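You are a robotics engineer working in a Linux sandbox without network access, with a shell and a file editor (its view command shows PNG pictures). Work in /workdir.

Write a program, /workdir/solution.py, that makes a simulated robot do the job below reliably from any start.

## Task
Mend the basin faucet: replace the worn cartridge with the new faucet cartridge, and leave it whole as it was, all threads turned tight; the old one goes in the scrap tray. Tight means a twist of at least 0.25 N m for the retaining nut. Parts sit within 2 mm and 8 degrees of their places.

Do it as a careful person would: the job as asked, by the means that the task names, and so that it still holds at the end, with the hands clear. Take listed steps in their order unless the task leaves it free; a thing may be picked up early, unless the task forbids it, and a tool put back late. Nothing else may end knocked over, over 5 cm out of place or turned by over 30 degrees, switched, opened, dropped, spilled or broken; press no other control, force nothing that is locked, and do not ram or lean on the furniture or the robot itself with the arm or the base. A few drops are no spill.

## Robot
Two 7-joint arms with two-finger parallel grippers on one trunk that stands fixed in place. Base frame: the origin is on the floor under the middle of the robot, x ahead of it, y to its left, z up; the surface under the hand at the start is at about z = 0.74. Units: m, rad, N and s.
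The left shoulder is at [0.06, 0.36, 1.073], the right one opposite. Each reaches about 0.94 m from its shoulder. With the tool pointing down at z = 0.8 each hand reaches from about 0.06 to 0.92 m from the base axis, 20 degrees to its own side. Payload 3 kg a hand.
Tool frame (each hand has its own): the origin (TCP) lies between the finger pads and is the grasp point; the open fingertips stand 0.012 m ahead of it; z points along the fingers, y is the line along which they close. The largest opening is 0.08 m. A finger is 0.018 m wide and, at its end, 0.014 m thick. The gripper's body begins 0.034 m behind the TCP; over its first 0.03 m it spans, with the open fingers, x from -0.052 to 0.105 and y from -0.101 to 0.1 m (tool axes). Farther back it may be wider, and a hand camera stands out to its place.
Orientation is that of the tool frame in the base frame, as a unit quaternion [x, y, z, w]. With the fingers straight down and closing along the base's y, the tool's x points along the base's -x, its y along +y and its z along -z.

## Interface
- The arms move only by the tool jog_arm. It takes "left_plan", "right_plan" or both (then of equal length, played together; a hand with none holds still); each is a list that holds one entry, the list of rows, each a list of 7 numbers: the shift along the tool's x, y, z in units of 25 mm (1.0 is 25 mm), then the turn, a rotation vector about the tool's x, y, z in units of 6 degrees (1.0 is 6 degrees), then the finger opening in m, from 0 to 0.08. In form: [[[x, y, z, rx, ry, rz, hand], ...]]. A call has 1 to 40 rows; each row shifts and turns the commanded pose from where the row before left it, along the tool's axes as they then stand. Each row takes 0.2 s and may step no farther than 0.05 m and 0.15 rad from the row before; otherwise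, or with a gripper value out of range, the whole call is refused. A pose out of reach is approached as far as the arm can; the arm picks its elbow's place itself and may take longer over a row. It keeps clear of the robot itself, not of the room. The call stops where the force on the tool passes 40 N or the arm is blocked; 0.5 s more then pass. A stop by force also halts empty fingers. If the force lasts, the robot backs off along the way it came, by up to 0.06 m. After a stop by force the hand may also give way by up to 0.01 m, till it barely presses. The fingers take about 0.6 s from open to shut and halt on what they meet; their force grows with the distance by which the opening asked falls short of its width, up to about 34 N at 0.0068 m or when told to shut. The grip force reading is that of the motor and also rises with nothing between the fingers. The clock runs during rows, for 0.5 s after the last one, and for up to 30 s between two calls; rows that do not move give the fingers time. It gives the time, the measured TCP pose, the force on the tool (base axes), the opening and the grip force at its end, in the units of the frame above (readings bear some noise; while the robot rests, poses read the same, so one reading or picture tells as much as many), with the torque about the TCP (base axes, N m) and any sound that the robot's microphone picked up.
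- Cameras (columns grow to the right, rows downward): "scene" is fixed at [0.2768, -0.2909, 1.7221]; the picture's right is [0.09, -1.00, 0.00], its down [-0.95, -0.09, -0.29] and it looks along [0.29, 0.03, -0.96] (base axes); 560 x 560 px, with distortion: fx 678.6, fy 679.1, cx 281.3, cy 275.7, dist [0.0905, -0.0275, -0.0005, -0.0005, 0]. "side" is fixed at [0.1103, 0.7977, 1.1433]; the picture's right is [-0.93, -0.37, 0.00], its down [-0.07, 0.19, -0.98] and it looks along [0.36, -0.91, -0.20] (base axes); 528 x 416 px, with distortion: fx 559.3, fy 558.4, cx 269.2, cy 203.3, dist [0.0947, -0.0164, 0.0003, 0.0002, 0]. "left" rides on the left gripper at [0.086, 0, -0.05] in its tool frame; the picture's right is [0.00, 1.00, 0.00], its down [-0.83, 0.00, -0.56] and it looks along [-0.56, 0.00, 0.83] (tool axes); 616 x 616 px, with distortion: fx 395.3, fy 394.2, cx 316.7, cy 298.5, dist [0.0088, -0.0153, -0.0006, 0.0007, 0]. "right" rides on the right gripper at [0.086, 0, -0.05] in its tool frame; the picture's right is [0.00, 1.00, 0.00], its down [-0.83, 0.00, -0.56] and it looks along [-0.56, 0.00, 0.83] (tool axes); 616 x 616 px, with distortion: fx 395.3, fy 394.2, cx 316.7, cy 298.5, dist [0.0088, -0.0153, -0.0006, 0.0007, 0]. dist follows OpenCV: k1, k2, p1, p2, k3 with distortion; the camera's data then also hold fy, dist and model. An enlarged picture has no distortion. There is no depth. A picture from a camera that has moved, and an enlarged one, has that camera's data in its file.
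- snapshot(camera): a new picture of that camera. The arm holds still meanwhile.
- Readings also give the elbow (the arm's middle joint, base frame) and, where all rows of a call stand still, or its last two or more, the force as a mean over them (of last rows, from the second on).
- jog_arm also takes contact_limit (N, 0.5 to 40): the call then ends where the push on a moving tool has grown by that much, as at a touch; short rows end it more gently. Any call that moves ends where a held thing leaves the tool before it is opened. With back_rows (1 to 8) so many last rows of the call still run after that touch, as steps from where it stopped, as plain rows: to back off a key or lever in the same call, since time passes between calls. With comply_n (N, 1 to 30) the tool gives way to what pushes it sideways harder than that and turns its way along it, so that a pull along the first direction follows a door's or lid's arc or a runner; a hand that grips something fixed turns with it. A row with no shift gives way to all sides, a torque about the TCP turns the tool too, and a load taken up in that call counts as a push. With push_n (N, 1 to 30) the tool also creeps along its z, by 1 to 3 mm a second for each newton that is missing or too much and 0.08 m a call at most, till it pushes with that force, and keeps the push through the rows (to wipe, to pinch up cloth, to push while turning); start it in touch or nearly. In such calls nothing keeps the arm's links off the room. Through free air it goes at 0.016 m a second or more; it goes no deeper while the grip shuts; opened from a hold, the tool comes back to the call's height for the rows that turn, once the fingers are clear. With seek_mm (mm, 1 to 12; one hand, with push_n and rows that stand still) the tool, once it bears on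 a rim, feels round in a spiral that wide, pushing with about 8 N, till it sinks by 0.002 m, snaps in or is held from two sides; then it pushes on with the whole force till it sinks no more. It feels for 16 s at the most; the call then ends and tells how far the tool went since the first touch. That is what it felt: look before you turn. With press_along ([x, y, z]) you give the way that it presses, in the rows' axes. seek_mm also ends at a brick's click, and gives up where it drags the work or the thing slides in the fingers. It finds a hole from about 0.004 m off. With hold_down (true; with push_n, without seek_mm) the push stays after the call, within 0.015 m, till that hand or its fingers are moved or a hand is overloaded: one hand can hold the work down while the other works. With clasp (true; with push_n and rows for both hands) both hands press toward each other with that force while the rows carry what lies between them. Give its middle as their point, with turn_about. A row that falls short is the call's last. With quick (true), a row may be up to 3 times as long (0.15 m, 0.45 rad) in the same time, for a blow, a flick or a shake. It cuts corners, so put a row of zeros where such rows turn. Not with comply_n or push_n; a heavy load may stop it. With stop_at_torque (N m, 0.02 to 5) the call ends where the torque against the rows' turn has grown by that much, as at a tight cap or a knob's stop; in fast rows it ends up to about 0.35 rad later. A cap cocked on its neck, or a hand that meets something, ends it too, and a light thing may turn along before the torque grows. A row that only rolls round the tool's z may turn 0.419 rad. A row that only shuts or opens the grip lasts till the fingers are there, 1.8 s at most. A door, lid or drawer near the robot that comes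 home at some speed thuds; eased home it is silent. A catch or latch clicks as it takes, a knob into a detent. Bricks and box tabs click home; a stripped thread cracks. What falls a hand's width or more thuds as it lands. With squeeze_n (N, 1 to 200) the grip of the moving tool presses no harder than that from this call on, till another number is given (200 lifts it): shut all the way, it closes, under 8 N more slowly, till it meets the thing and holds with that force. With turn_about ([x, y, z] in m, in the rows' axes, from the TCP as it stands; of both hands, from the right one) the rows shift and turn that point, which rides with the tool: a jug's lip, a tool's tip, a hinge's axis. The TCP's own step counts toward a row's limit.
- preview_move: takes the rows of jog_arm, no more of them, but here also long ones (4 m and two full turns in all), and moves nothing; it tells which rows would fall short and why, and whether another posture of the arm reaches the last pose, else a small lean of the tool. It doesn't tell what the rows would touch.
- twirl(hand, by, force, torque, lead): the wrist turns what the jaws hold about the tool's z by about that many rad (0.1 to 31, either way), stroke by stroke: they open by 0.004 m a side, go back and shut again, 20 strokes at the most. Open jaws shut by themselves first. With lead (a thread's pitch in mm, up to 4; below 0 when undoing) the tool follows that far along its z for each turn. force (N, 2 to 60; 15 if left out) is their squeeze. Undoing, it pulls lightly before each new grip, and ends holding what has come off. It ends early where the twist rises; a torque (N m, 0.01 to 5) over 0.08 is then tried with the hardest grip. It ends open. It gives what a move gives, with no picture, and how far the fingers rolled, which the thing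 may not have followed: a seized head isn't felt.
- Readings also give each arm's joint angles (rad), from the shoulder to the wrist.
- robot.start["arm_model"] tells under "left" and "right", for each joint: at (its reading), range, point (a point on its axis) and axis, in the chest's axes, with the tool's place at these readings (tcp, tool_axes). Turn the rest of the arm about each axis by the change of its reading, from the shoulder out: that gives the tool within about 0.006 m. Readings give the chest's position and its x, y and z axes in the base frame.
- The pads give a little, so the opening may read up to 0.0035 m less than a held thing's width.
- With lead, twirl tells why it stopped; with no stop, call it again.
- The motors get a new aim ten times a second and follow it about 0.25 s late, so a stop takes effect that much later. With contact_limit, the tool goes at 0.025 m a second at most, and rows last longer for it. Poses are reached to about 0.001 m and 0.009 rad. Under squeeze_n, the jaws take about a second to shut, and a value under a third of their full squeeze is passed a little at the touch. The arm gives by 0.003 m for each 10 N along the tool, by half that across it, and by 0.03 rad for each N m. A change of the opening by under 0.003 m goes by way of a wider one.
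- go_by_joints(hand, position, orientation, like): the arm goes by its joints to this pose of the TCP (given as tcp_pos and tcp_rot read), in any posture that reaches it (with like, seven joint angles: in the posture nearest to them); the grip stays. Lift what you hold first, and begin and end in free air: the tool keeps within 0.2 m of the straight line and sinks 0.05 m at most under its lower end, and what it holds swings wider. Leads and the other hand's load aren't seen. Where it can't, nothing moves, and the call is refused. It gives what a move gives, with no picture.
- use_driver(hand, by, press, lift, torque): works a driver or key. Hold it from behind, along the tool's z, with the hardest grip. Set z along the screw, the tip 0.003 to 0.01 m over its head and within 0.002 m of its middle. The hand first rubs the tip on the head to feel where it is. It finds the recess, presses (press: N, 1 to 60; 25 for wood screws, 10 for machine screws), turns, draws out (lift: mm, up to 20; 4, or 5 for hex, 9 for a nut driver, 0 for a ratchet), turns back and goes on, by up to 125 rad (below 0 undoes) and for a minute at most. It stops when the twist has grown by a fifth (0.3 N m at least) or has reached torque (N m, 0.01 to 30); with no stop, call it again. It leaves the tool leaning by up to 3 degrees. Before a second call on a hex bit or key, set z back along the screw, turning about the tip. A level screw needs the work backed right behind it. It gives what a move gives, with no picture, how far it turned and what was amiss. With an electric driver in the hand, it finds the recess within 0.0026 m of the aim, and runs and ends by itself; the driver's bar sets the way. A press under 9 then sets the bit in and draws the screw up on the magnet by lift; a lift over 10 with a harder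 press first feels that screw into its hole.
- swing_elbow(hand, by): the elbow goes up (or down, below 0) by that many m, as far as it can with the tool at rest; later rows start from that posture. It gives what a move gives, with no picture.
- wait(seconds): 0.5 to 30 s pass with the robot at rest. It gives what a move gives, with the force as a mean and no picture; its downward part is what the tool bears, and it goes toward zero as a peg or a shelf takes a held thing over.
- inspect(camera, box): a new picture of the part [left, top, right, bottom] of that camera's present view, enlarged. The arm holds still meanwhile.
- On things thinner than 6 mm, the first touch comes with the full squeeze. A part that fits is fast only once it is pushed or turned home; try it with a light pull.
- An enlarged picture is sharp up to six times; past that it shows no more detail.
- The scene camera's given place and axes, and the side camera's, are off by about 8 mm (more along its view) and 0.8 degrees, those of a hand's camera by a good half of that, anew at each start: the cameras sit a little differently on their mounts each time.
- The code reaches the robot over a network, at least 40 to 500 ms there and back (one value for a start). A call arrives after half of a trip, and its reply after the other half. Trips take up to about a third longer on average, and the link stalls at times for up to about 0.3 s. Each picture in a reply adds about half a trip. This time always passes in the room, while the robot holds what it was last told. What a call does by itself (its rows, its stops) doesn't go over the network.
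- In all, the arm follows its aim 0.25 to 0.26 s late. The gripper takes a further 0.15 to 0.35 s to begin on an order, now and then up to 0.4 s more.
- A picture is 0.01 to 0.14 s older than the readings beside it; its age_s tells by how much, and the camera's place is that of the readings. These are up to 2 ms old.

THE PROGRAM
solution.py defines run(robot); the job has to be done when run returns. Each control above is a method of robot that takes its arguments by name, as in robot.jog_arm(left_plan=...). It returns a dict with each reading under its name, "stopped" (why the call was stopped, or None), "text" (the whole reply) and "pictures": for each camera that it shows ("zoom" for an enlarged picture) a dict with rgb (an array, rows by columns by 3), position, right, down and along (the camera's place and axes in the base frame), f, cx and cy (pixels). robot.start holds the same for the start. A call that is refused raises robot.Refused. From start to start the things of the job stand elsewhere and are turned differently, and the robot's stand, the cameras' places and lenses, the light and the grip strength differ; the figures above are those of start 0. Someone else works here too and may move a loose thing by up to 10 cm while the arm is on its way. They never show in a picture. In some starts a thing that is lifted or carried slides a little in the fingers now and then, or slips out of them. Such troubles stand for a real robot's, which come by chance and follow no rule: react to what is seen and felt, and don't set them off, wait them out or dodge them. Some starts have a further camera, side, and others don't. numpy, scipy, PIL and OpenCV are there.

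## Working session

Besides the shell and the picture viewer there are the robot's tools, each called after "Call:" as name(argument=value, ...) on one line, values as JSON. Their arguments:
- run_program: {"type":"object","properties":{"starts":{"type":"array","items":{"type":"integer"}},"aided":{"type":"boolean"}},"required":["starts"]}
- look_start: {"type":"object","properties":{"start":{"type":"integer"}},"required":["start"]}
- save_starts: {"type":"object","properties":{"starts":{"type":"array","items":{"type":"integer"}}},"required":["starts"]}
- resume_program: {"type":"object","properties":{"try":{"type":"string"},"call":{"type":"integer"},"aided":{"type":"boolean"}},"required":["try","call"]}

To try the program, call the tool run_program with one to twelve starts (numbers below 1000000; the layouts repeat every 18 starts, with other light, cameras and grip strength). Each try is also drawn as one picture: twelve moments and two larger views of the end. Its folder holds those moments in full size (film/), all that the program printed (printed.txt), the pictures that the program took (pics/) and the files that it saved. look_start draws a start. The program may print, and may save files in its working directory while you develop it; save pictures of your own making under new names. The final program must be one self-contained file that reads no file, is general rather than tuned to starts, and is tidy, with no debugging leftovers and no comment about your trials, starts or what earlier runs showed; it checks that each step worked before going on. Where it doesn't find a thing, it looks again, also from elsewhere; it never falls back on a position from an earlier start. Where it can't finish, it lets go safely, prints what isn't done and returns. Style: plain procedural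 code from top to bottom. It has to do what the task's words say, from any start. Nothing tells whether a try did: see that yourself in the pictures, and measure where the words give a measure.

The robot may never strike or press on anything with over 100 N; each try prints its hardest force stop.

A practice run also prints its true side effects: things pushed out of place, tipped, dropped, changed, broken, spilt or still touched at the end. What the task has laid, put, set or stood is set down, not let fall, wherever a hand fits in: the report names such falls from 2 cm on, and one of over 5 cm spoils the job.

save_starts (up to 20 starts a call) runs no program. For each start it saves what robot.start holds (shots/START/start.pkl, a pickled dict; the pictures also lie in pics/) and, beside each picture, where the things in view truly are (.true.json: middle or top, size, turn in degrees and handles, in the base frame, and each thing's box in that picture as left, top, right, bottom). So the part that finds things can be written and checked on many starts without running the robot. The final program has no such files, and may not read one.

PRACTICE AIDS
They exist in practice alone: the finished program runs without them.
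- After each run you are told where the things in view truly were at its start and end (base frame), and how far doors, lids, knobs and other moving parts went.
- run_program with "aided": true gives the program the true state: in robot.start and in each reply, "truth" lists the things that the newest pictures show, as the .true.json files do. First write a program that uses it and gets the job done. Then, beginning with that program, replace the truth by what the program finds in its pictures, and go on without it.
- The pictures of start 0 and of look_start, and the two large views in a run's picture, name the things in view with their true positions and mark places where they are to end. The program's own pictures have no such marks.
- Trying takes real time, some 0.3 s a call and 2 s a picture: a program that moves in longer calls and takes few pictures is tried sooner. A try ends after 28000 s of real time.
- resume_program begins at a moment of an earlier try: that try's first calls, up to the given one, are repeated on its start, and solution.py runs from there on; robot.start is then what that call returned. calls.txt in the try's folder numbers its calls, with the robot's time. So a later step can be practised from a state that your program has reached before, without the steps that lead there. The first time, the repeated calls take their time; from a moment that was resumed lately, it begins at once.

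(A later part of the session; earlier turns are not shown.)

```bash
cd /workdir && wc -l dev/p/*.py && cat dev/p/a_head.py dev/p/b_cam.py dev/p/c_move.py
```

```text
  145 dev/p/a_head.py
  154 dev/p/b_cam.py
  154 dev/p/c_move.py
  167 dev/p/d_map.py
  119 dev/p/e_faucet.py
  406 dev/p/f_find.py
  397 dev/p/g_handle.py
  200 dev/p/h_job.py
 1742 total
"""Replaces the cartridge of a basin faucet with one hand, guided by that hand's camera."""
from contextlib import suppress
from itertools import product
from types import SimpleNamespace

import cv2
import numpy as np
from scipy.optimize import least_squares
from scipy.spatial import ConvexHull, KDTree
from scipy.spatial.transform import Rotation

UP = np.array([0.0, 0.0, 1.0])
FINGERTIP = 0.012
WRIST_RANGE, WRIST_LIMIT = 1.9, 2.7
ELBOW_ROOM = 0.035
DOT_GAP, DOT_RADIUS = 0.006, 0.00238
RED_LESS_BLUE = np.array([0.688, -0.231, -0.688])
DOT_NOISE = np.array([0.2, 0.2, 0.05, 0.05, 0.014, 0.014, 0.04]) / 1000
HUB_HEIGHT, HANDLE_WIDTH = 0.0247, 0.021
LEVER_SEAT, NUT_SEAT, CARTRIDGE_SEAT = 0.124, 0.087, 0.070
PLATE = np.array([(-0.048, -0.074, 0), (0.041, 0.074, 0.02)])
TRAY_FLOOR, TRAY_HEIGHT = 0.004, 0.035
UNDER_SPOUT = np.array([[(0.03, -0.013, 0), (0.127, 0.013, 0.05)]])
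CAMERA_PLACE = np.array([0.086, 0.0, -0.05])
HAND = [[(-0.024, -0.101, -0.06), (0.024, 0.101, -0.034)], [(-0.032, -0.104, -0.12), (0.032, 0.104, -0.06)],
        [(-0.053, -0.016, -0.085), (-0.03, 0.016, -0.045)], [(0.03, -0.016, -0.1), (0.112, 0.016, -0.06)],
        [(0.075, -0.016, -0.06), (0.1, 0.016, -0.05)], [(-0.06, -0.06, -0.22), (0.06, 0.06, -0.12)]]
LIKENESS, BORE_EDGE = 0.6, 0.15
THREAD_PITCH, THREAD_LENGTH = 0.0015, 0.0045
STROKE, TIGHT = np.radians(100), 0.5
FINGER_ROOM, SQUEEZE = 0.022, 0.008
PITCHES = np.arange(-10, 7) / 10
NUDGES = np.array([(0, 0), (0, 0), (1, 0), (-1, 0), (0, 0.8), (0, -0.8), (0, 0), (1.8, 0), (-1.8, 0)]) / 1000
CELL, MAP_SIZE = 0.004, 280


class GiveUp(Exception):
    """The job cannot go on."""


class Slipped(Exception):
    """The part has left the fingers."""


# ---------------------------------------------------------------- shapes
# A thing is a list of convex solids. Its origin is the middle of its foot, x points to its front, z up.

def turned_solid(*profile):
    """A round solid through the (radius, height) pairs."""
    angles = np.linspace(0, 2 * np.pi, 32, endpoint=False)
    return np.array([[r * np.cos(a), r * np.sin(a), z] for r, z in profile for a in angles])


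def drum(radius, bottom, top, bevel=0.0):
    return turned_solid((radius - bevel, bottom), (radius, bottom + bevel), (radius, top - bevel), (radius - bevel, top))


def block(xs, ys, zs, rise=0.0):
    return np.array([[x, y, z + rise * (x == xs[1])] for x in xs for y in ys for z in zs])


def lattice(xs, ys, zs):
    return np.stack(np.meshgrid(xs, ys, zs), -1).reshape(-1, 3)


def filling(low, high, spacing):
    """Points all through the box with these corners."""
    return lattice(*map(np.linspace, low, high, 2 + np.int32((high - low) / spacing)))


def skin(solid):
    """Points all over a solid."""
    points, faces = filling(solid.min(0), solid.max(0), 0.005), ConvexHull(solid).equations
    depth = (points @ faces[:, :3].T + faces[:, 3]).max(1)
    return np.vstack([solid, points[(depth < 1e-6) & (depth > -0.003)]])


def thing(name, solids, stances=(), least_shown=0.4, **more):
    """Stances are the ways it can rest on the table, each as a pitch and a roll."""
    more.setdefault("coloured_lying", more.get("coloured"))
    return SimpleNamespace(name=name, solids=solids, points=np.vstack([skin(solid) for solid in solids]),
                           stances=[Rotation.from_euler("YX", stance).as_matrix() for stance in stances],
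                           least_shown=least_shown, position=None, axes=np.eye(3), **more)


def make_things(job):
    job.faucet = thing("faucet", [
        block(*PLATE.T), block((-0.012, 0.012), (-0.093, 0.093), (0, 0.006)),
        drum(0.03, 0, 0.025), drum(0.026, 0, 0.084), drum(0.0215, 0.084, 0.093),
        block((0.02, 0.125), (-0.012, 0.012), (0.047, 0.076), 0.0135)])
    job.tray = thing("scrap tray", [
        block((-0.075, 0.075), (-0.06, 0.06), (0, TRAY_FLOOR)),
        *[block((-0.075, 0.075), (0.056 * side, 0.06 * side), (0, TRAY_HEIGHT)) for side in (-1, 1)],
        *[block((0.071 * side, 0.075 * side), (-0.06, 0.06), (0, TRAY_HEIGHT)) for side in (-1, 1)]],
        [(0, 0)], colour="red", coloured=[block((-0.075, 0.075), (-0.06, 0.06), (0, TRAY_HEIGHT))], pale=[],
        hold=0, middle=0.02, radius=0.07)
    hub = turned_solid((0.021, 0), (0.021, 0.016), (0.012, HUB_HEIGHT))
    handle = block((0.012, 0.082), (-HANDLE_WIDTH / 2, HANDLE_WIDTH / 2), (0.016, 0.022), 0.0095)
    not_mirroring = turned_solid((0.021, 0), (0.021, 0.016), (0.002, HUB_HEIGHT)) * [0.74, 1, 1]
    job.lever = thing(
        "lever", [hub, handle], [(-0.07, np.pi), (0.13, np.pi / 2), (0.13, -np.pi / 2)],
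        colour="other", coloured=[hub, handle], coloured_lying=[not_mirroring, handle], pale=[], least_shown=0.75,
        dots=[turned_solid((DOT_RADIUS, HUB_HEIGHT)) + [0, side * DOT_GAP / 2, 0] for side in (-1, 1)],
        seat=LEVER_SEAT, slack=0.004, hold=0.005, spare=0.01, sides=12, width=0.042, radius=0.021, middle=0.008)
    ring, standing_or_lying = [drum(0.027, 0, 0.024, 0.0005)], [(0, 0), (-np.pi / 2, 0)]
    job.nut = thing("nut", ring, standing_or_lying, colour="brass", coloured=ring, pale=[], seat=NUT_SEAT,
                    slack=0.0066, hold=0.018, spare=0.004, sides=36, width=0.054, radius=0.027, middle=0.012)
    body = [drum(0.0175, 0, 0.038, 0.0008), drum(0.012, 0.036, 0.05, 0.0008),
            block((0.015, 0.0205), (-0.003, 0.003), (0.016, 0.036))]
    stem = [block((-0.0045, 0.0045), (-0.0045, 0.0045), (0.05, 0.066))]
    job.old, job.new = [
        thing(name, body + stem, standing_or_lying, colour=colour, coloured=coloured, pale=pale, seat=CARTRIDGE_SEAT,
              slack=0.003, hold=0.0645, spare=0.002, sides=4, width=0.009, radius=0.0175, middle=0.024)
        for name, colour, coloured, pale in (("worn cartridge", "brown", body + stem, []),
                                            ("new cartridge", "blue", body, stem))]
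    job.parts = [job.lever, job.nut, job.old, job.new]


def placed(solids, position, axes):
    return [position + solid @ axes.T for solid in solids]


def heading(yaw):
    return np.array([np.cos(yaw), np.sin(yaw), 0.0])


def yaw_of(direction):
    return np.arctan2(direction[1], direction[0])


def wrap(angle):
    return (angle + np.pi) % (2 * np.pi) - np.pi


def turned(rotation_vector):
    return Rotation.from_rotvec(rotation_vector).as_matrix()


def turn_between(axes, other_axes):
    return Rotation.from_matrix(axes.T @ other_axes).as_rotvec()


def downward(yaw, pitch=0.0):
    """Tool axes: fingers down, the camera looking toward yaw. Pitch above 0 leans the fingers that way."""
    return Rotation.from_euler("ZY", [yaw, np.pi - pitch]).as_matrix()


# ---------------------------------------------------------------- pictures

def as_view(picture):
    """A picture as an ideal pinhole view."""
    f, cx, cy = picture["f"], picture["cx"], picture["cy"]
    rgb = np.ascontiguousarray(picture["rgb"])
    if "dist" in picture:
        lens = np.array([[f, 0, cx], [0, picture.get("fy", f), cy], [0, 0, 1.0]])
        ideal = np.array([[f, 0, cx], [0, f, cy], [0, 0, 1.0]])
        rgb = cv2.undistort(rgb, lens, np.array(picture["dist"], float), None, ideal)
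    axes = np.array([picture["right"], picture["down"], picture["along"]], float)
    return SimpleNamespace(rgb=rgb, f=f, centre=np.array([cx, cy], float), axes=axes,
                           position=np.array(picture["position"], float))


def corrected(view, mount):
    """The view with its camera shifted and turned on its mount."""
    result = SimpleNamespace(**vars(view))
    result.position = view.position + mount[:3] @ view.axes
    result.axes = turned(mount[3:]) @ view.axes
    return result


def project(view, points):
    local = (np.asarray(points) - view.position) @ view.axes.T
    return view.centre + view.f * local[..., :2] / np.maximum(local[..., 2:], 1e-3)


def at_height(view, pixels, z):
    """Where the rays through the pixels meet the level z."""
    flat = (np.asarray(pixels, float) - view.centre) / view.f
    rays = flat @ view.axes[:2] + view.axes[2]
    return view.position + rays * (z - view.position[2]) / np.minimum(rays[..., 2:], -0.02)


def scale_at(view, point):
    """Pixels to the metre at that point."""
    return view.f / max((point - view.position) @ view.axes[2], 0.02)


def dot_pairs(view, scale):
    """The marks of each red and blue dot that show side by side, clearest first."""
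    logs = np.log(view.rgb.astype(np.float32) + 12)
    radius = DOT_RADIUS * scale
    size = 2 * int(radius) + 3
    found = []
    for tint in (logs[..., 0] - logs[..., 1], logs[..., 2] - (logs[..., 0] + logs[..., 1]) / 2):
        blob = cv2.GaussianBlur(tint, (0, 0), 0.55 * radius) - cv2.GaussianBlur(tint, (0, 0), 1.6 * radius)
        rows, columns = np.nonzero((blob == cv2.dilate(blob, np.ones((size, size)))) & (blob > 0.04))
        found.append((tint, np.c_[columns, rows][np.argsort(-blob[rows, columns])[:300]]))
    (red, reds), (blue, blues) = found
    gaps = np.linalg.norm(reds[:, None] - blues[None], axis=2) / (DOT_GAP * scale)
    smooth = cv2.GaussianBlur(logs, (0, 0), max(0.12 * radius, 0.3))
    ring = np.exp(1j * np.linspace(0, 2 * np.pi, 24, endpoint=False))
    pairs = []
    for i, j in zip(*np.nonzero((gaps > 0.45) & (gaps < 1.6))):
        one, other = complex(*reds[i]), complex(*blues[j])
        options = []
        for squash in (0.85, 0.5):
            around = (one + other) / 2 + (other - one) * (1.3 * ring.real + squash * 1j * ring.imag)
            grounds = [sample(tint, np.c_[around.real, around.imag]) for tint in (red, blue)]
            contrast = min(sample(red, reds[i]) - np.percentile(grounds[0], 90),
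                           sample(blue, blues[j]) - np.percentile(grounds[1], 90))
            options.append((contrast - 0.3 * np.std(grounds, axis=1).sum(), *np.percentile(grounds, 75, axis=1)))
        clearness, red_ground, blue_ground = max(options)
        clearness -= 0.5 * np.linalg.norm(np.cross(sample(smooth, reds[i]) - sample(smooth, blues[j]), RED_LESS_BLUE))
        if clearness > 0.06 and in_picture(view, np.array([reds[i], blues[j]])).all():
            pairs.append((clearness, dot_marks(blob_shape(red - red_ground, reds[i], radius),
                                               blob_shape(blue - blue_ground, blues[j], radius))))
    return [marks for _, marks in sorted(pairs, key=lambda pair: -pair[0])]


def dot_marks(red, blue):
    """Seven lengths in pixels: the middle of two dots, the way from blue to red, their flattening and their size."""
    spread = (red[1] + blue[1]) / 2
    root = np.sqrt(max(np.linalg.det(spread), 1e-9))
    (wide, skew), (_, high) = 2 * (spread + root * np.eye(2)) / np.sqrt(np.trace(spread) + 2 * root)
    return np.r_[(red[0] + blue[0]) / 2, red[0] - blue[0], (wide - high) / 2, skew, (wide + high) / 2]


def dot_pixels(marks):
    return marks[:2] + [[0.5], [-0.5]] * marks[2:4]


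def sample(image, pixels):
    pixels = np.asarray(pixels, np.float32)
    flat = pixels.reshape(-1, 1, 2)
    values = [cv2.remap(image, flat[i:i + 30000], None, cv2.INTER_LINEAR, borderMode=cv2.BORDER_REPLICATE)
              for i in range(0, len(flat), 30000)]
    return np.concatenate(values).reshape(pixels.shape[:-1] + image.shape[2:])


def blob_shape(tint, pixel, radius):
    """The middle of the blob at that pixel, and its spread."""
    offsets = lattice(*[np.linspace(-1.5, 1.5, 61) * radius] * 2, [0])[:, :2]
    offsets = offsets[np.linalg.norm(offsets, axis=1) <= 1.5 * radius]
    middle = np.array(pixel, float)
    for _ in range(4):
        values = sample(tint, middle + offsets)
        weights = np.clip(values / max(np.percentile(values, 92), 1e-3), 0.3, 0.7) - 0.3 + 1e-9
        middle = middle + weights @ offsets / weights.sum()
    return middle, np.cov(offsets.T, aweights=weights)


def look(job, point=None, reach=0.06):
    """A view through the working hand's camera; with a point, an enlarged one of what lies round it."""
    view = corrected(as_view(job.robot.snapshot(camera=job.hand)["pictures"][job.hand]), job.mount)
    if point is not None:
        view = corrected(enlarge(job, job.hand, view, point, reach), job.mount)
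    half = reading(job, "grip_width") / 2
    fingers = [block((-x, x), (side * (half + inner), side * (half + outer)), zs) for side in (-1, 1)
               for x, inner, outer, zs in ((0.0105, 0, 0.017, (-0.034, 0.0135)), (0.016, 0.005, 0.045, (-0.05, -0.008)))]
    view.hidden = shadow(view, placed(fingers, *tool_pose(job)))
    return view


def shadow(view, solids):
    """The pixels that the solids cover."""
    mask = np.zeros(view.rgb.shape[:2], np.uint8)
    for solid in solids:
        cv2.fillConvexPoly(mask, cv2.convexHull(np.int32(np.clip(project(view, solid), -20000, 20000))), 1)
    return cv2.dilate(mask, np.ones((5, 5)))


def enlarge(job, camera, view, point, reach):
    size = np.array(view.rgb.shape[1::-1])
    half = int(np.clip(reach * scale_at(view, point), 45, size.min() // 2))
    u, v = np.clip(project(view, point), half, size - half).astype(int).tolist()
    return as_view(job.robot.inspect(camera=camera, box=[u - half, v - half, u + half, v + half])["pictures"]["zoom"])


def tints(view):
    """Redness and blueness of each pixel, whatever its brightness."""
    logs = np.log(cv2.GaussianBlur(view.rgb.astype(np.float32), (0, 0), 0.8) + 6)
    return logs[..., [0, 2]] - logs[..., [1]]


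def shade(job, view, colour):
    """How surely each pixel has that colour, from 0 to 1."""
    if colour == "other":
        return 1 - np.maximum(shade(job, view, "table"), shade(job, view, "red"))
    red, blue = np.moveaxis(tints(view) - job.table_tint, 2, 0)
    excess = {"table": [(0.11 - np.hypot(red, blue)) * 3],
              "red": [red - 0.52, blue + 0.16],
              "blue": [blue - 0.6 * red - 0.24],
              "brass": [-blue - 0.3, red + 0.05, 0.62 - red],
              "brown": [(red - 0.13) * 2, (0.115 - 0.25 * red - blue) * 3, (blue + 0.15 + 0.3 * red) * 2]}[colour]
    return np.float32(np.clip(0.5 + np.min(excess, axis=0) / 0.24, 0, 1))


def in_picture(view, pixels):
    return ((pixels > 2) & (pixels < np.array(view.rgb.shape[1::-1]) - 3)).all(-1)


# ---------------------------------------------------------------- moving

def reading(job, name):
    return np.array(job.last[job.hand + "_" + name])


def tool_pose(job):
    return reading(job, "tcp_pos"), Rotation.from_quat(reading(job, "tcp_rot")).as_matrix()


def use_hand(job, hand):
    job.hand = hand
    job.aim, job.aim_axes = tool_pose(job)
    job.opening = float(np.clip(reading(job, "grip_width"), 0, 0.08))


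def rows_between(start, start_axes, end, end_axes, opening, step, turn_step):
    """Rows along a straight line, eased in and out."""
    turn = turn_between(start_axes, end_axes)
    count = max(1, int(np.ceil(max(np.linalg.norm(end - start) / step, np.linalg.norm(turn) / turn_step))))
    shares = np.ones(count)
    if np.linalg.norm(end - start) > 0.012 and step > 0.006:
        shares = np.r_[0.4, np.ones(max(count - 1, 1)), 0.5, 0.15]
    rows, axes = [], start_axes
    for share in shares / shares.sum():
        rows.append([*(axes.T @ (end - start) * share / 0.025), *(turn * share / np.radians(6)), opening])
        axes = axes @ turned(turn * share)
    return rows


def roll_rows(angle, step, opening):
    count = max(1, int(np.ceil(abs(angle) / step)))
    return [[0, 0, 0, 0, 0, angle / count / np.radians(6), opening]] * count


def jog(job, rows, **options):
    """Plays rows and keeps track of the commanded pose; tells why they were stopped, or None."""
    for batch in np.array_split(np.array(rows, float), (len(rows) + 39) // 40):
        job.last = job.robot.jog_arm(**{job.hand + "_plan": [batch.tolist()]}, **options)
        for row in batch:
            job.aim = job.aim + job.aim_axes @ row[:3] * 0.025
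            job.aim_axes = job.aim_axes @ turned(row[3:6] * np.radians(6))
        position, axes = tool_pose(job)
        turn = turn_between(job.aim_axes, axes)
        astray = np.linalg.norm(position - job.aim) > 0.003 or np.linalg.norm(turn) > 0.025
        trust = 1 if job.last["stopped"] or astray else 0.3
        job.aim, job.aim_axes = job.aim + trust * (position - job.aim), job.aim_axes @ turned(trust * turn)
        if job.held and (reading(job, "grip_width") < job.opening + 0.0015 or "left the tool" in (job.last["stopped"] or "")):
            raise Slipped
        if job.last["stopped"]:
            return job.last["stopped"]
    return None


def move(job, *poses, step=0.035, turn_step=0.14, **options):
    """Straight lines through the poses, each (position, axes)."""
    rows, start, start_axes = [], job.aim, job.aim_axes
    for end, end_axes in poses:
        rows += rows_between(start, start_axes, end, end_axes, job.opening, step, turn_step)
        start, start_axes = end, end_axes
    return jog(job, rows, **options)


def shift(job, by, **options):
    return move(job, (job.aim + by, job.aim_axes), **options)


def settle(job, position, axes):
    """Goes to a pose near by, and again while the hand is found off it."""
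    for _ in range(3):
        move(job, (position, axes), step=0.005)
        now, now_axes = tool_pose(job)
        if np.linalg.norm((position - now)[:2]) < 0.0012 and np.linalg.norm(turn_between(now_axes, axes)) < 0.015:
            break


def set_fingers(job, opening):
    job.opening = opening
    jog(job, [[0, 0, 0, 0, 0, 0, opening]])
    return float(reading(job, "grip_width"))


def lower_to(job, z, force=4.0, step=0.003):
    """Goes straight down until something is touched or z is reached; tells whether it touched."""
    return bool(shift(job, UP * (z - job.aim[2]), step=step, contact_limit=force))


def shoulder(job, hand):
    start = job.robot.start
    return start["chest position"] + np.array(start["arm_model"][hand]["point"][1]) @ start["chest axes"]


def arm_at(job, angles):
    """How far the elbow stands out beyond the shoulder at these joint angles, and the tool's Jacobian."""
    model = job.robot.start["arm_model"][job.hand]
    rotation, offset, points, axes = np.eye(3), np.zeros(3), [], []
    for point, axis, change in zip(model["point"], model["axis"], angles - model["at"]):
        points.append(rotation @ point + offset)
        axes.append(rotation @ axis)
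        turn = turned(axes[-1] * change)
        rotation, offset = turn @ rotation, turn @ (offset - points[-1]) + points[-1]
    levers = np.cross(axes, rotation @ model["tcp"] + offset - points)
    chest = np.array(job.robot.start["chest axes"])
    return (points[3][1] - points[0][1]) * np.sign(points[0][1]), np.hstack([levers @ chest, axes @ chest]).T


def elbow_swing(job, angles, poses):
    """How far the arm may stand out on its way through the poses: farther where it is twisted or at a joint's end."""
    low, high = np.transpose(job.robot.start["arm_model"][job.hand]["range"])
    start, start_axes, way = job.aim, job.aim_axes, [angles]
    for end, end_axes in poses:
        change = np.r_[end - start, start_axes @ turn_between(start_axes, end_axes)]
        count = 1 + int(np.linalg.norm(change[:3]) / 0.025 + np.linalg.norm(change[3:]) / 0.15)
        for _ in range(count):
            way.append(way[-1] + np.linalg.pinv(arm_at(job, way[-1])[1], 0.01) @ change / count)
        start, start_axes = end, end_axes
    overrun = max((way - high).max(), (low - way).max())
    return max(arm_at(job, angles)[0] + 0.06 * max(abs(angles[0]) - 0.8, 0) for angles in way) \
        + (0.15 + 0.1 * overrun) * (overrun > 0)


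def keep_elbow_in(job, poses):
    """In free air: shifts the elbow so that on the coming way it keeps off what stands beside the robot."""
    now = reading(job, "joint angles")
    best = elbow_swing(job, now, poses), now
    if best[0] <= ELBOW_ROOM:
        return
    for side in (-1, 1):
        angles = now
        for _ in range(9):
            idle = np.linalg.svd(arm_at(job, angles)[1])[2][-1]
            angles = angles + 0.12 * side * np.sign(idle[0]) * idle
            swing = max(elbow_swing(job, angles, poses), ELBOW_ROOM - 0.012)
            if swing < best[0] - 0.002:
                best = swing, angles
    if best[1] is not now:
        with suppress(job.robot.Refused):
            job.last = job.robot.go_by_joints(hand=job.hand, position=job.aim.tolist(), like=best[1].tolist(),
                                              orientation=Rotation.from_matrix(job.aim_axes).as_quat().tolist())
        job.aim, job.aim_axes = tool_pose(job)


def glide(job, *poses):
    """A move through free air. With a part in hand it is slow and ends at a touch. Tells why it stopped, or None."""
    keep_elbow_in(job, [*poses, (poses[-1][0] - 0.04 * UP, poses[-1][1])])
    return move(job, *poses, step=0.015, contact_limit=8) if job.held else move(job, *poses)


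def fly(job, *poses):
    stopped = glide(job, *poses)
    if stopped:
        raise GiveUp("the arm was stopped on its way: " + stopped)
```

```bash
cd /workdir && cat dev/p/d_map.py dev/p/e_faucet.py
```

```text
# ---------------------------------------------------------------- room on the table

def cells(job, points):
    return (np.asarray(points)[..., :2] - job.corner) / CELL


def small_blobs(job, view, item):
    """The patches of a thing's colour that lie wholly in the picture and are small enough to be that thing."""
    _, labels, stats, middles = cv2.connectedComponentsWithStats(np.uint8(shade(job, view, item.colour) > 0.5))
    whole = in_picture(view, stats[:, :2]) & in_picture(view, stats[:, :2] + stats[:, 2:4])
    sizes = stats[:, 2:4].max(1) / [scale_at(view, point) for point in at_height(view, middles, job.table + item.middle)]
    return (whole & (sizes < 5 * item.radius))[labels]


def map_table(job, views):
    """Heights of what stands about: space is empty where some picture shows the table or the job's things through it.

    Of the rest, narrow things are taken to be low and broad ones, such as a leaflet, to lean back.
    """
    levels = np.arange(0, 0.28, 0.01)
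    grid = job.corner + CELL * np.stack(np.meshgrid(np.arange(MAP_SIZE), np.arange(MAP_SIZE)), -1)
    empty = np.zeros((len(levels), MAP_SIZE, MAP_SIZE), bool)
    bare = np.zeros((MAP_SIZE, MAP_SIZE), np.uint8)
    for view in views:
        table = shade(job, view, "table") > 0.5
        clear = table | small_blobs(job, view, job.new)
        masks = np.uint8(np.dstack([table, clear, clear | (shade(job, view, "red") > 0.5)]))
        masks = cv2.morphologyEx(masks, cv2.MORPH_CLOSE, np.ones((5, 5)))
        masks = cv2.morphologyEx(masks, cv2.MORPH_OPEN, np.ones((11, 11)))
        for index, level in enumerate(levels):
            points = np.dstack([grid, np.full(bare.shape, job.table + level)])
            seen = cv2.remap(masks, np.float32(project(view, points)), None, cv2.INTER_NEAREST)
            empty[index] |= seen[..., 1 if level < TRAY_HEIGHT - 0.005 else 2] > 0
            if index == 0:
                bare |= seen[..., 0]
    _, labels, stats, _ = cv2.connectedComponentsWithStats(cv2.morphologyEx(bare, cv2.MORPH_OPEN, np.ones((5, 5))))
    bare = np.uint8(labels == 1 + stats[1:, cv2.CC_STAT_AREA].argmax())
    top = cv2.fillConvexPoly(np.zeros_like(bare), cv2.convexHull(cv2.findNonZero(bare)), 1)
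    job.edge_distance = cv2.distanceTransform(top, cv2.DIST_L2, 5) * CELL
    heights = np.float32(np.where(empty.any(0), levels[empty.argmax(0)], levels[-1]))
    depth = cv2.distanceTransform(np.uint8(heights > 0), cv2.DIST_L2, 5) * CELL
    broad = cv2.dilate(np.uint8(depth > 0.06), np.ones((31, 31))) > 0
    heights = np.minimum(heights, np.where(broad, 0.015 + 1.5 * depth, 0.088))
    heights[job.edge_distance < 0.02] = 0
    beside_robot = (grid - job.top[:2]) @ job.outward[:2] > 0.19
    heights[(job.edge_distance == 0) & beside_robot] = 0.15
    job.heights = heights
    take_off_map(job, job.faucet)


def take_off_map(job, item):
    """A thing whose shape and place are known needs no entry in the map."""
    covered = footprint(job, placed(item.solids, item.position, item.axes))
    job.heights[cv2.dilate(covered, np.ones((9, 9))) > 0] = 0
    job.heights = cv2.morphologyEx(job.heights, cv2.MORPH_OPEN, np.ones((3, 3)))


def footprint(job, solids):
    heights = np.zeros((MAP_SIZE, MAP_SIZE), np.float32)
    for solid in solids:
        outline = cv2.convexHull(np.int32(np.round(cells(job, solid))))
        top = float(solid[:, 2].max() - job.table)
        heights = np.maximum(heights, cv2.fillConvexPoly(np.zeros_like(heights), outline, top))
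    return heights


def height_map(job, spread, without=()):
    """Heights of all things but those named and the held one, each widened by spread."""
    solids = []
    for item in (job.faucet, job.tray, *job.parts):
        if item.position is not None and all(item is not other for other in (job.held, *without)):
            solids += placed(item.solids, item.position, item.axes)
    size = 2 * round(spread / CELL) + 1
    return cv2.dilate(np.maximum(job.heights, footprint(job, solids)),
                      cv2.getStructuringElement(cv2.MORPH_ELLIPSE, (size, size)))


def hand_boxes(narrow, wide):
    """The hand as boxes in tool axes, each given by two corners; its fingers cover these openings."""
    layers = (0.009, 0.014, -0.008, FINGERTIP), (0.0105, 0.02, -0.019, -0.008), (0.0105, 0.026, -0.034, -0.019)
    return np.sort(HAND + [[(-half, side * narrow / 2, back), (half, side * (wide / 2 + thickness), front)]
                           for side in (-1, 1) for half, thickness, back, front in layers], axis=1)


def hand_points(opening):
    return np.vstack([filling(*box, [0.012, 0.012, 1]) for box in hand_boxes(opening, opening)])


def gap(boxes, points):
    """The least distance between boxes and points."""
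    return np.sqrt((np.maximum(np.maximum(boxes[:, :1] - points, points - boxes[:, 1:]), 0) ** 2).sum(2).min())


def part_points(part, position, axes):
    return position + part.points @ axes.T


def surroundings(job, part):
    """Points on all that stands round a part."""
    rows, columns = 2 * np.array(np.nonzero(job.heights[::2, ::2]))
    tops = np.c_[job.corner + CELL * np.c_[columns, rows], job.heights[rows, columns]]
    points = np.vstack([tops * [1, 1, share] + UP * job.table for share in (0.3, 0.65, 1)]
                       + [part_points(item, item.position, item.axes)
                          for item in (job.faucet, job.tray, *job.parts) if item is not part])
    return points[np.linalg.norm((points - part.position)[:, :2], axis=1) < 0.22]


def map_value(job, grid, points):
    index = np.clip(np.int32(np.round(cells(job, points))), 0, MAP_SIZE - 1)
    return grid[index[..., 1], index[..., 0]]


def clearance(job, heights, points, position, axes):
    """How far these points of the tool are above whatever is under them."""
    points = position + points @ axes.T
    return (points[:, 2] - job.table - map_value(job, heights, points)).min()


def wrist_has_room(job, position, axes):
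    """Whether the wrist is well ahead of the shoulder there, and off what stands beside the robot."""
    wrist = position - 0.2 * axes[:, 2]
    return np.linalg.norm((wrist - shoulder(job, job.hand))[:2]) > 0.26 \
        and (wrist - job.top) @ job.outward < max((position - job.top) @ job.outward + 0.03, 0.13)


def reachable(job, position, axes):
    row = np.r_[(position - job.aim) @ job.aim_axes / 0.025, turn_between(job.aim_axes, axes) / np.radians(6), job.opening]
    return wrist_has_room(job, position, axes) \
        and "every row is in reach" in job.robot.preview_move(**{job.hand + "_plan": [[row.tolist()]]})["text"]


def route(job, goal, axes, margin):
    """The poses on the way to the goal, or to the lowest safe place above it. A held part stays as low as it can."""
    heights = height_map(job, 0.012)
    points = hand_points(max(job.opening, reading(job, "grip_width")))
    if job.held:
        points = np.vstack([points, part_points(job.held, *job.in_hand)])
    neutral = downward(job.neutral)
    first, last = turn_between(neutral, job.aim_axes), turn_between(neutral, axes)
    count = 2 + int(max(np.linalg.norm((goal - job.aim)[:2]) / 0.008, np.linalg.norm(last - first) / 0.07))
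    path = [(job.aim + share * (goal - job.aim), neutral @ turned(first + share * (last - first)))
            for share in np.linspace(0, 1, count)]
    floors = np.array([pose[0][2] - clearance(job, heights, points, *pose) + margin for pose in path])
    floors[0], floors[-1] = max(floors[0], job.aim[2]), max(floors[-1], goal[2])
    levels = np.minimum(np.maximum.accumulate(floors), np.maximum.accumulate(floors[::-1])[::-1])
    levels = np.maximum(levels[1:], levels[:-1]) if job.held else np.full(count - 1, floors.max())
    poses, begin = [], 0
    for end in range(1, count):
        if end in (count // 2, count - 1) and np.linalg.norm(last - first) > 2 or end == count - 1 \
                or np.ptp(levels[begin:end + 1]) > 0.015:
            level = levels[begin:end].max()
            poses += [(np.r_[path[i][0][:2], level], path[i][1]) for i in (begin, end)]
            begin = end
    return poses + [(np.r_[goal[:2], floors[-1]], axes)]


def travel(job, goal, axes):
    """Takes the empty hand to the goal or just above it; tells whether it got there. After a bump it turns back."""
    for margin in (0.012, 0.05):
        before = job.aim_axes
        if not glide(job, *route(job, goal, axes, margin)):
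            return True
        shift(job, 0.015 * UP, step=0.003, contact_limit=12)
        move(job, (job.aim + 0.015 * UP, before), turn_step=0.07, contact_limit=8)
    return False


# ---------------------------------------------------------------- the faucet

def draw_back(job, hand):
    """Takes a hand up and back toward its shoulder."""
    use_hand(job, hand)
    home = shoulder(job, hand)
    raised = np.r_[job.aim[:2], max(job.aim[2] + 0.01, job.table + 0.3)]
    fly(job, (raised, job.aim_axes), (home + 0.33 * heading(yaw_of(job.aim - home)) + 0.08 * UP, job.aim_axes))


def spot_lever(job, camera, picture):
    """The middle and yaw of the red and blue dots on the lever, checked in an enlarged picture; or None."""
    level = job.table + LEVER_SEAT + HUB_HEIGHT
    view = as_view(picture)
    for marks in dot_pairs(view, scale_at(view, at_height(view, view.centre, level)))[:4]:
        guess = at_height(view, marks[:2], level)
        close = enlarge(job, camera, view, guess, 0.04)
        for close_marks in dot_pairs(close, scale_at(close, guess))[:1]:
            red, blue = at_height(close, dot_pixels(close_marks), level)
            if abs(np.linalg.norm(red - blue) / DOT_GAP - 1) < 0.2:
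                return (red + blue) / 2, yaw_of(red - blue) - np.pi / 2
    return None


def find_faucet(job):
    found = spot_lever(job, "scene", job.robot.start["pictures"]["scene"])
    if not found:
        for hand in ("left", "right"):
            draw_back(job, hand)
        found = spot_lever(job, "scene", job.robot.snapshot(camera="scene")["pictures"]["scene"])
    for hand, inward in (("left", -1), ("right", 1)):
        for reach, bearing in ((0.36, 0), (0.52, 0), (0.42, 0.5 * inward)):
            if not found:
                use_hand(job, hand)
                place = shoulder(job, hand) * [1, 1, 0] + reach * heading(bearing) + UP * (job.table + 0.36)
                fly(job, (place, downward(bearing)))
                found = spot_lever(job, hand, job.robot.snapshot(camera=hand)["pictures"][hand])
                draw_back(job, hand)
    if not found:
        raise GiveUp("the faucet was not found")
    job.top, job.yaw = found
    hand, idle = sorted(("left", "right"), key=lambda side: np.linalg.norm(shoulder(job, side) - job.top))
    draw_back(job, idle)
    use_hand(job, hand)
    job.neutral = yaw_of(job.top - shoulder(job, hand))


def fit_camera(job, sights, height_doubt):
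    """Solves for the camera's error on its mount and the lever's dots, from pictures of them from several sides."""
    def misfit(x):
        dots = x[6:9] + np.outer([0.5, -0.5], heading(x[9] + np.pi / 2)) * DOT_GAP
        errors = [(project(corrected(view, x[:6]), dots) - pixels) / scale_at(view, job.top) / 0.0001
                  for view, pixels in sights]
        return np.r_[np.ravel(errors), x[:3] / 0.005, x[3:6] / 0.008, (x[8] - job.top[2]) / height_doubt]

    x = least_squares(misfit, np.r_[job.mount, job.top, job.yaw], x_scale=0.001, loss="soft_l1", f_scale=2).x
    job.mount, job.top, job.yaw = x[:6], x[6:9], x[9]


def measure_faucet(job):
    """Looks at the lever from several sides and touches it. Gives the pictures."""
    views, sights = [], []
    job.opening = 0.08
    over = job.top - 0.02 * heading(job.yaw)
    fly(job, (np.r_[over[:2], max(job.aim[2], over[2] + 0.15)], downward(job.yaw)))
    for ahead, height, turn in ((-0.01, 0.11, 0), (0, 0.08, -1.1), (0, 0.05, -1.1), (-0.03, 0.05, 0),
                                (0, 0.05, 1.1), (0, 0.08, 1.1)):
        yaw = job.neutral + np.clip(wrap(job.yaw - job.neutral) + turn, -WRIST_RANGE, WRIST_RANGE)
        fly(job, (job.top + ahead * heading(job.yaw) + height * UP, downward(yaw)))
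        view = as_view(job.robot.snapshot(camera=job.hand)["pictures"][job.hand])
        views.append(view)
        scale = scale_at(view, job.top)
        for marks in dot_pairs(view, scale):
            if np.linalg.norm(marks[:2] - project(corrected(view, job.mount), job.top)) < 0.04 * scale:
                sights.append((view, dot_pixels(marks)))
                fit_camera(job, sights, 0.01)
                break
    if len(sights) < 4:
        raise GiveUp("the lever's dots were not seen from near")
    job.opening = 0
    fly(job, (job.top + 0.03 * UP, downward(job.yaw)))
    if not lower_to(job, job.top[2] - 0.012, force=3, step=0.0012):
        raise GiveUp("the lever was not felt")
    job.top[2] = tool_pose(job)[0][2] - FINGERTIP
    shift(job, 0.04 * UP)
    fit_camera(job, sights, 0.0001)
    job.table = job.top[2] - LEVER_SEAT - HUB_HEIGHT
    job.corner = job.top[:2] - CELL * MAP_SIZE / 2
    job.outward = heading(job.yaw + np.pi / 2) * np.sign(heading(job.yaw + np.pi / 2) @ job.top)
    job.faucet.position, job.faucet.axes = np.r_[job.top[:2], job.table], turned(UP * (job.yaw + np.pi))
    for part in (job.lever, job.nut, job.old):
        seat(job, part)
    return [corrected(view, job.mount) for view in views]


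def seat(job, part):
    part.position, part.axes = job.faucet.position + UP * part.seat, job.faucet.axes


def survey(job):
    """Pictures of the table in front of the faucet and beside it."""
    views = []
    job.opening = 0.08
    for inward in (-0.02, 0.2):
        place = job.faucet.position - 0.15 * heading(job.yaw) - inward * job.outward + 0.28 * UP
        fly(job, (np.r_[job.aim[:2], place[2]], job.aim_axes), (place, downward(job.yaw)))
        views.append(look(job))
    return views


def learn_table_colour(job, views):
    values = []
    around = job.faucet.position + lattice(np.linspace(0.05, 0.2, 20), np.linspace(-0.2, 0.2, 40), [0]) @ job.faucet.axes.T
    for view in views:
        pixels = project(view, around)
        values.append(sample(tints(view), pixels[in_picture(view, pixels)]))
    job.table_tint = np.median(np.vstack(values), axis=0)
```

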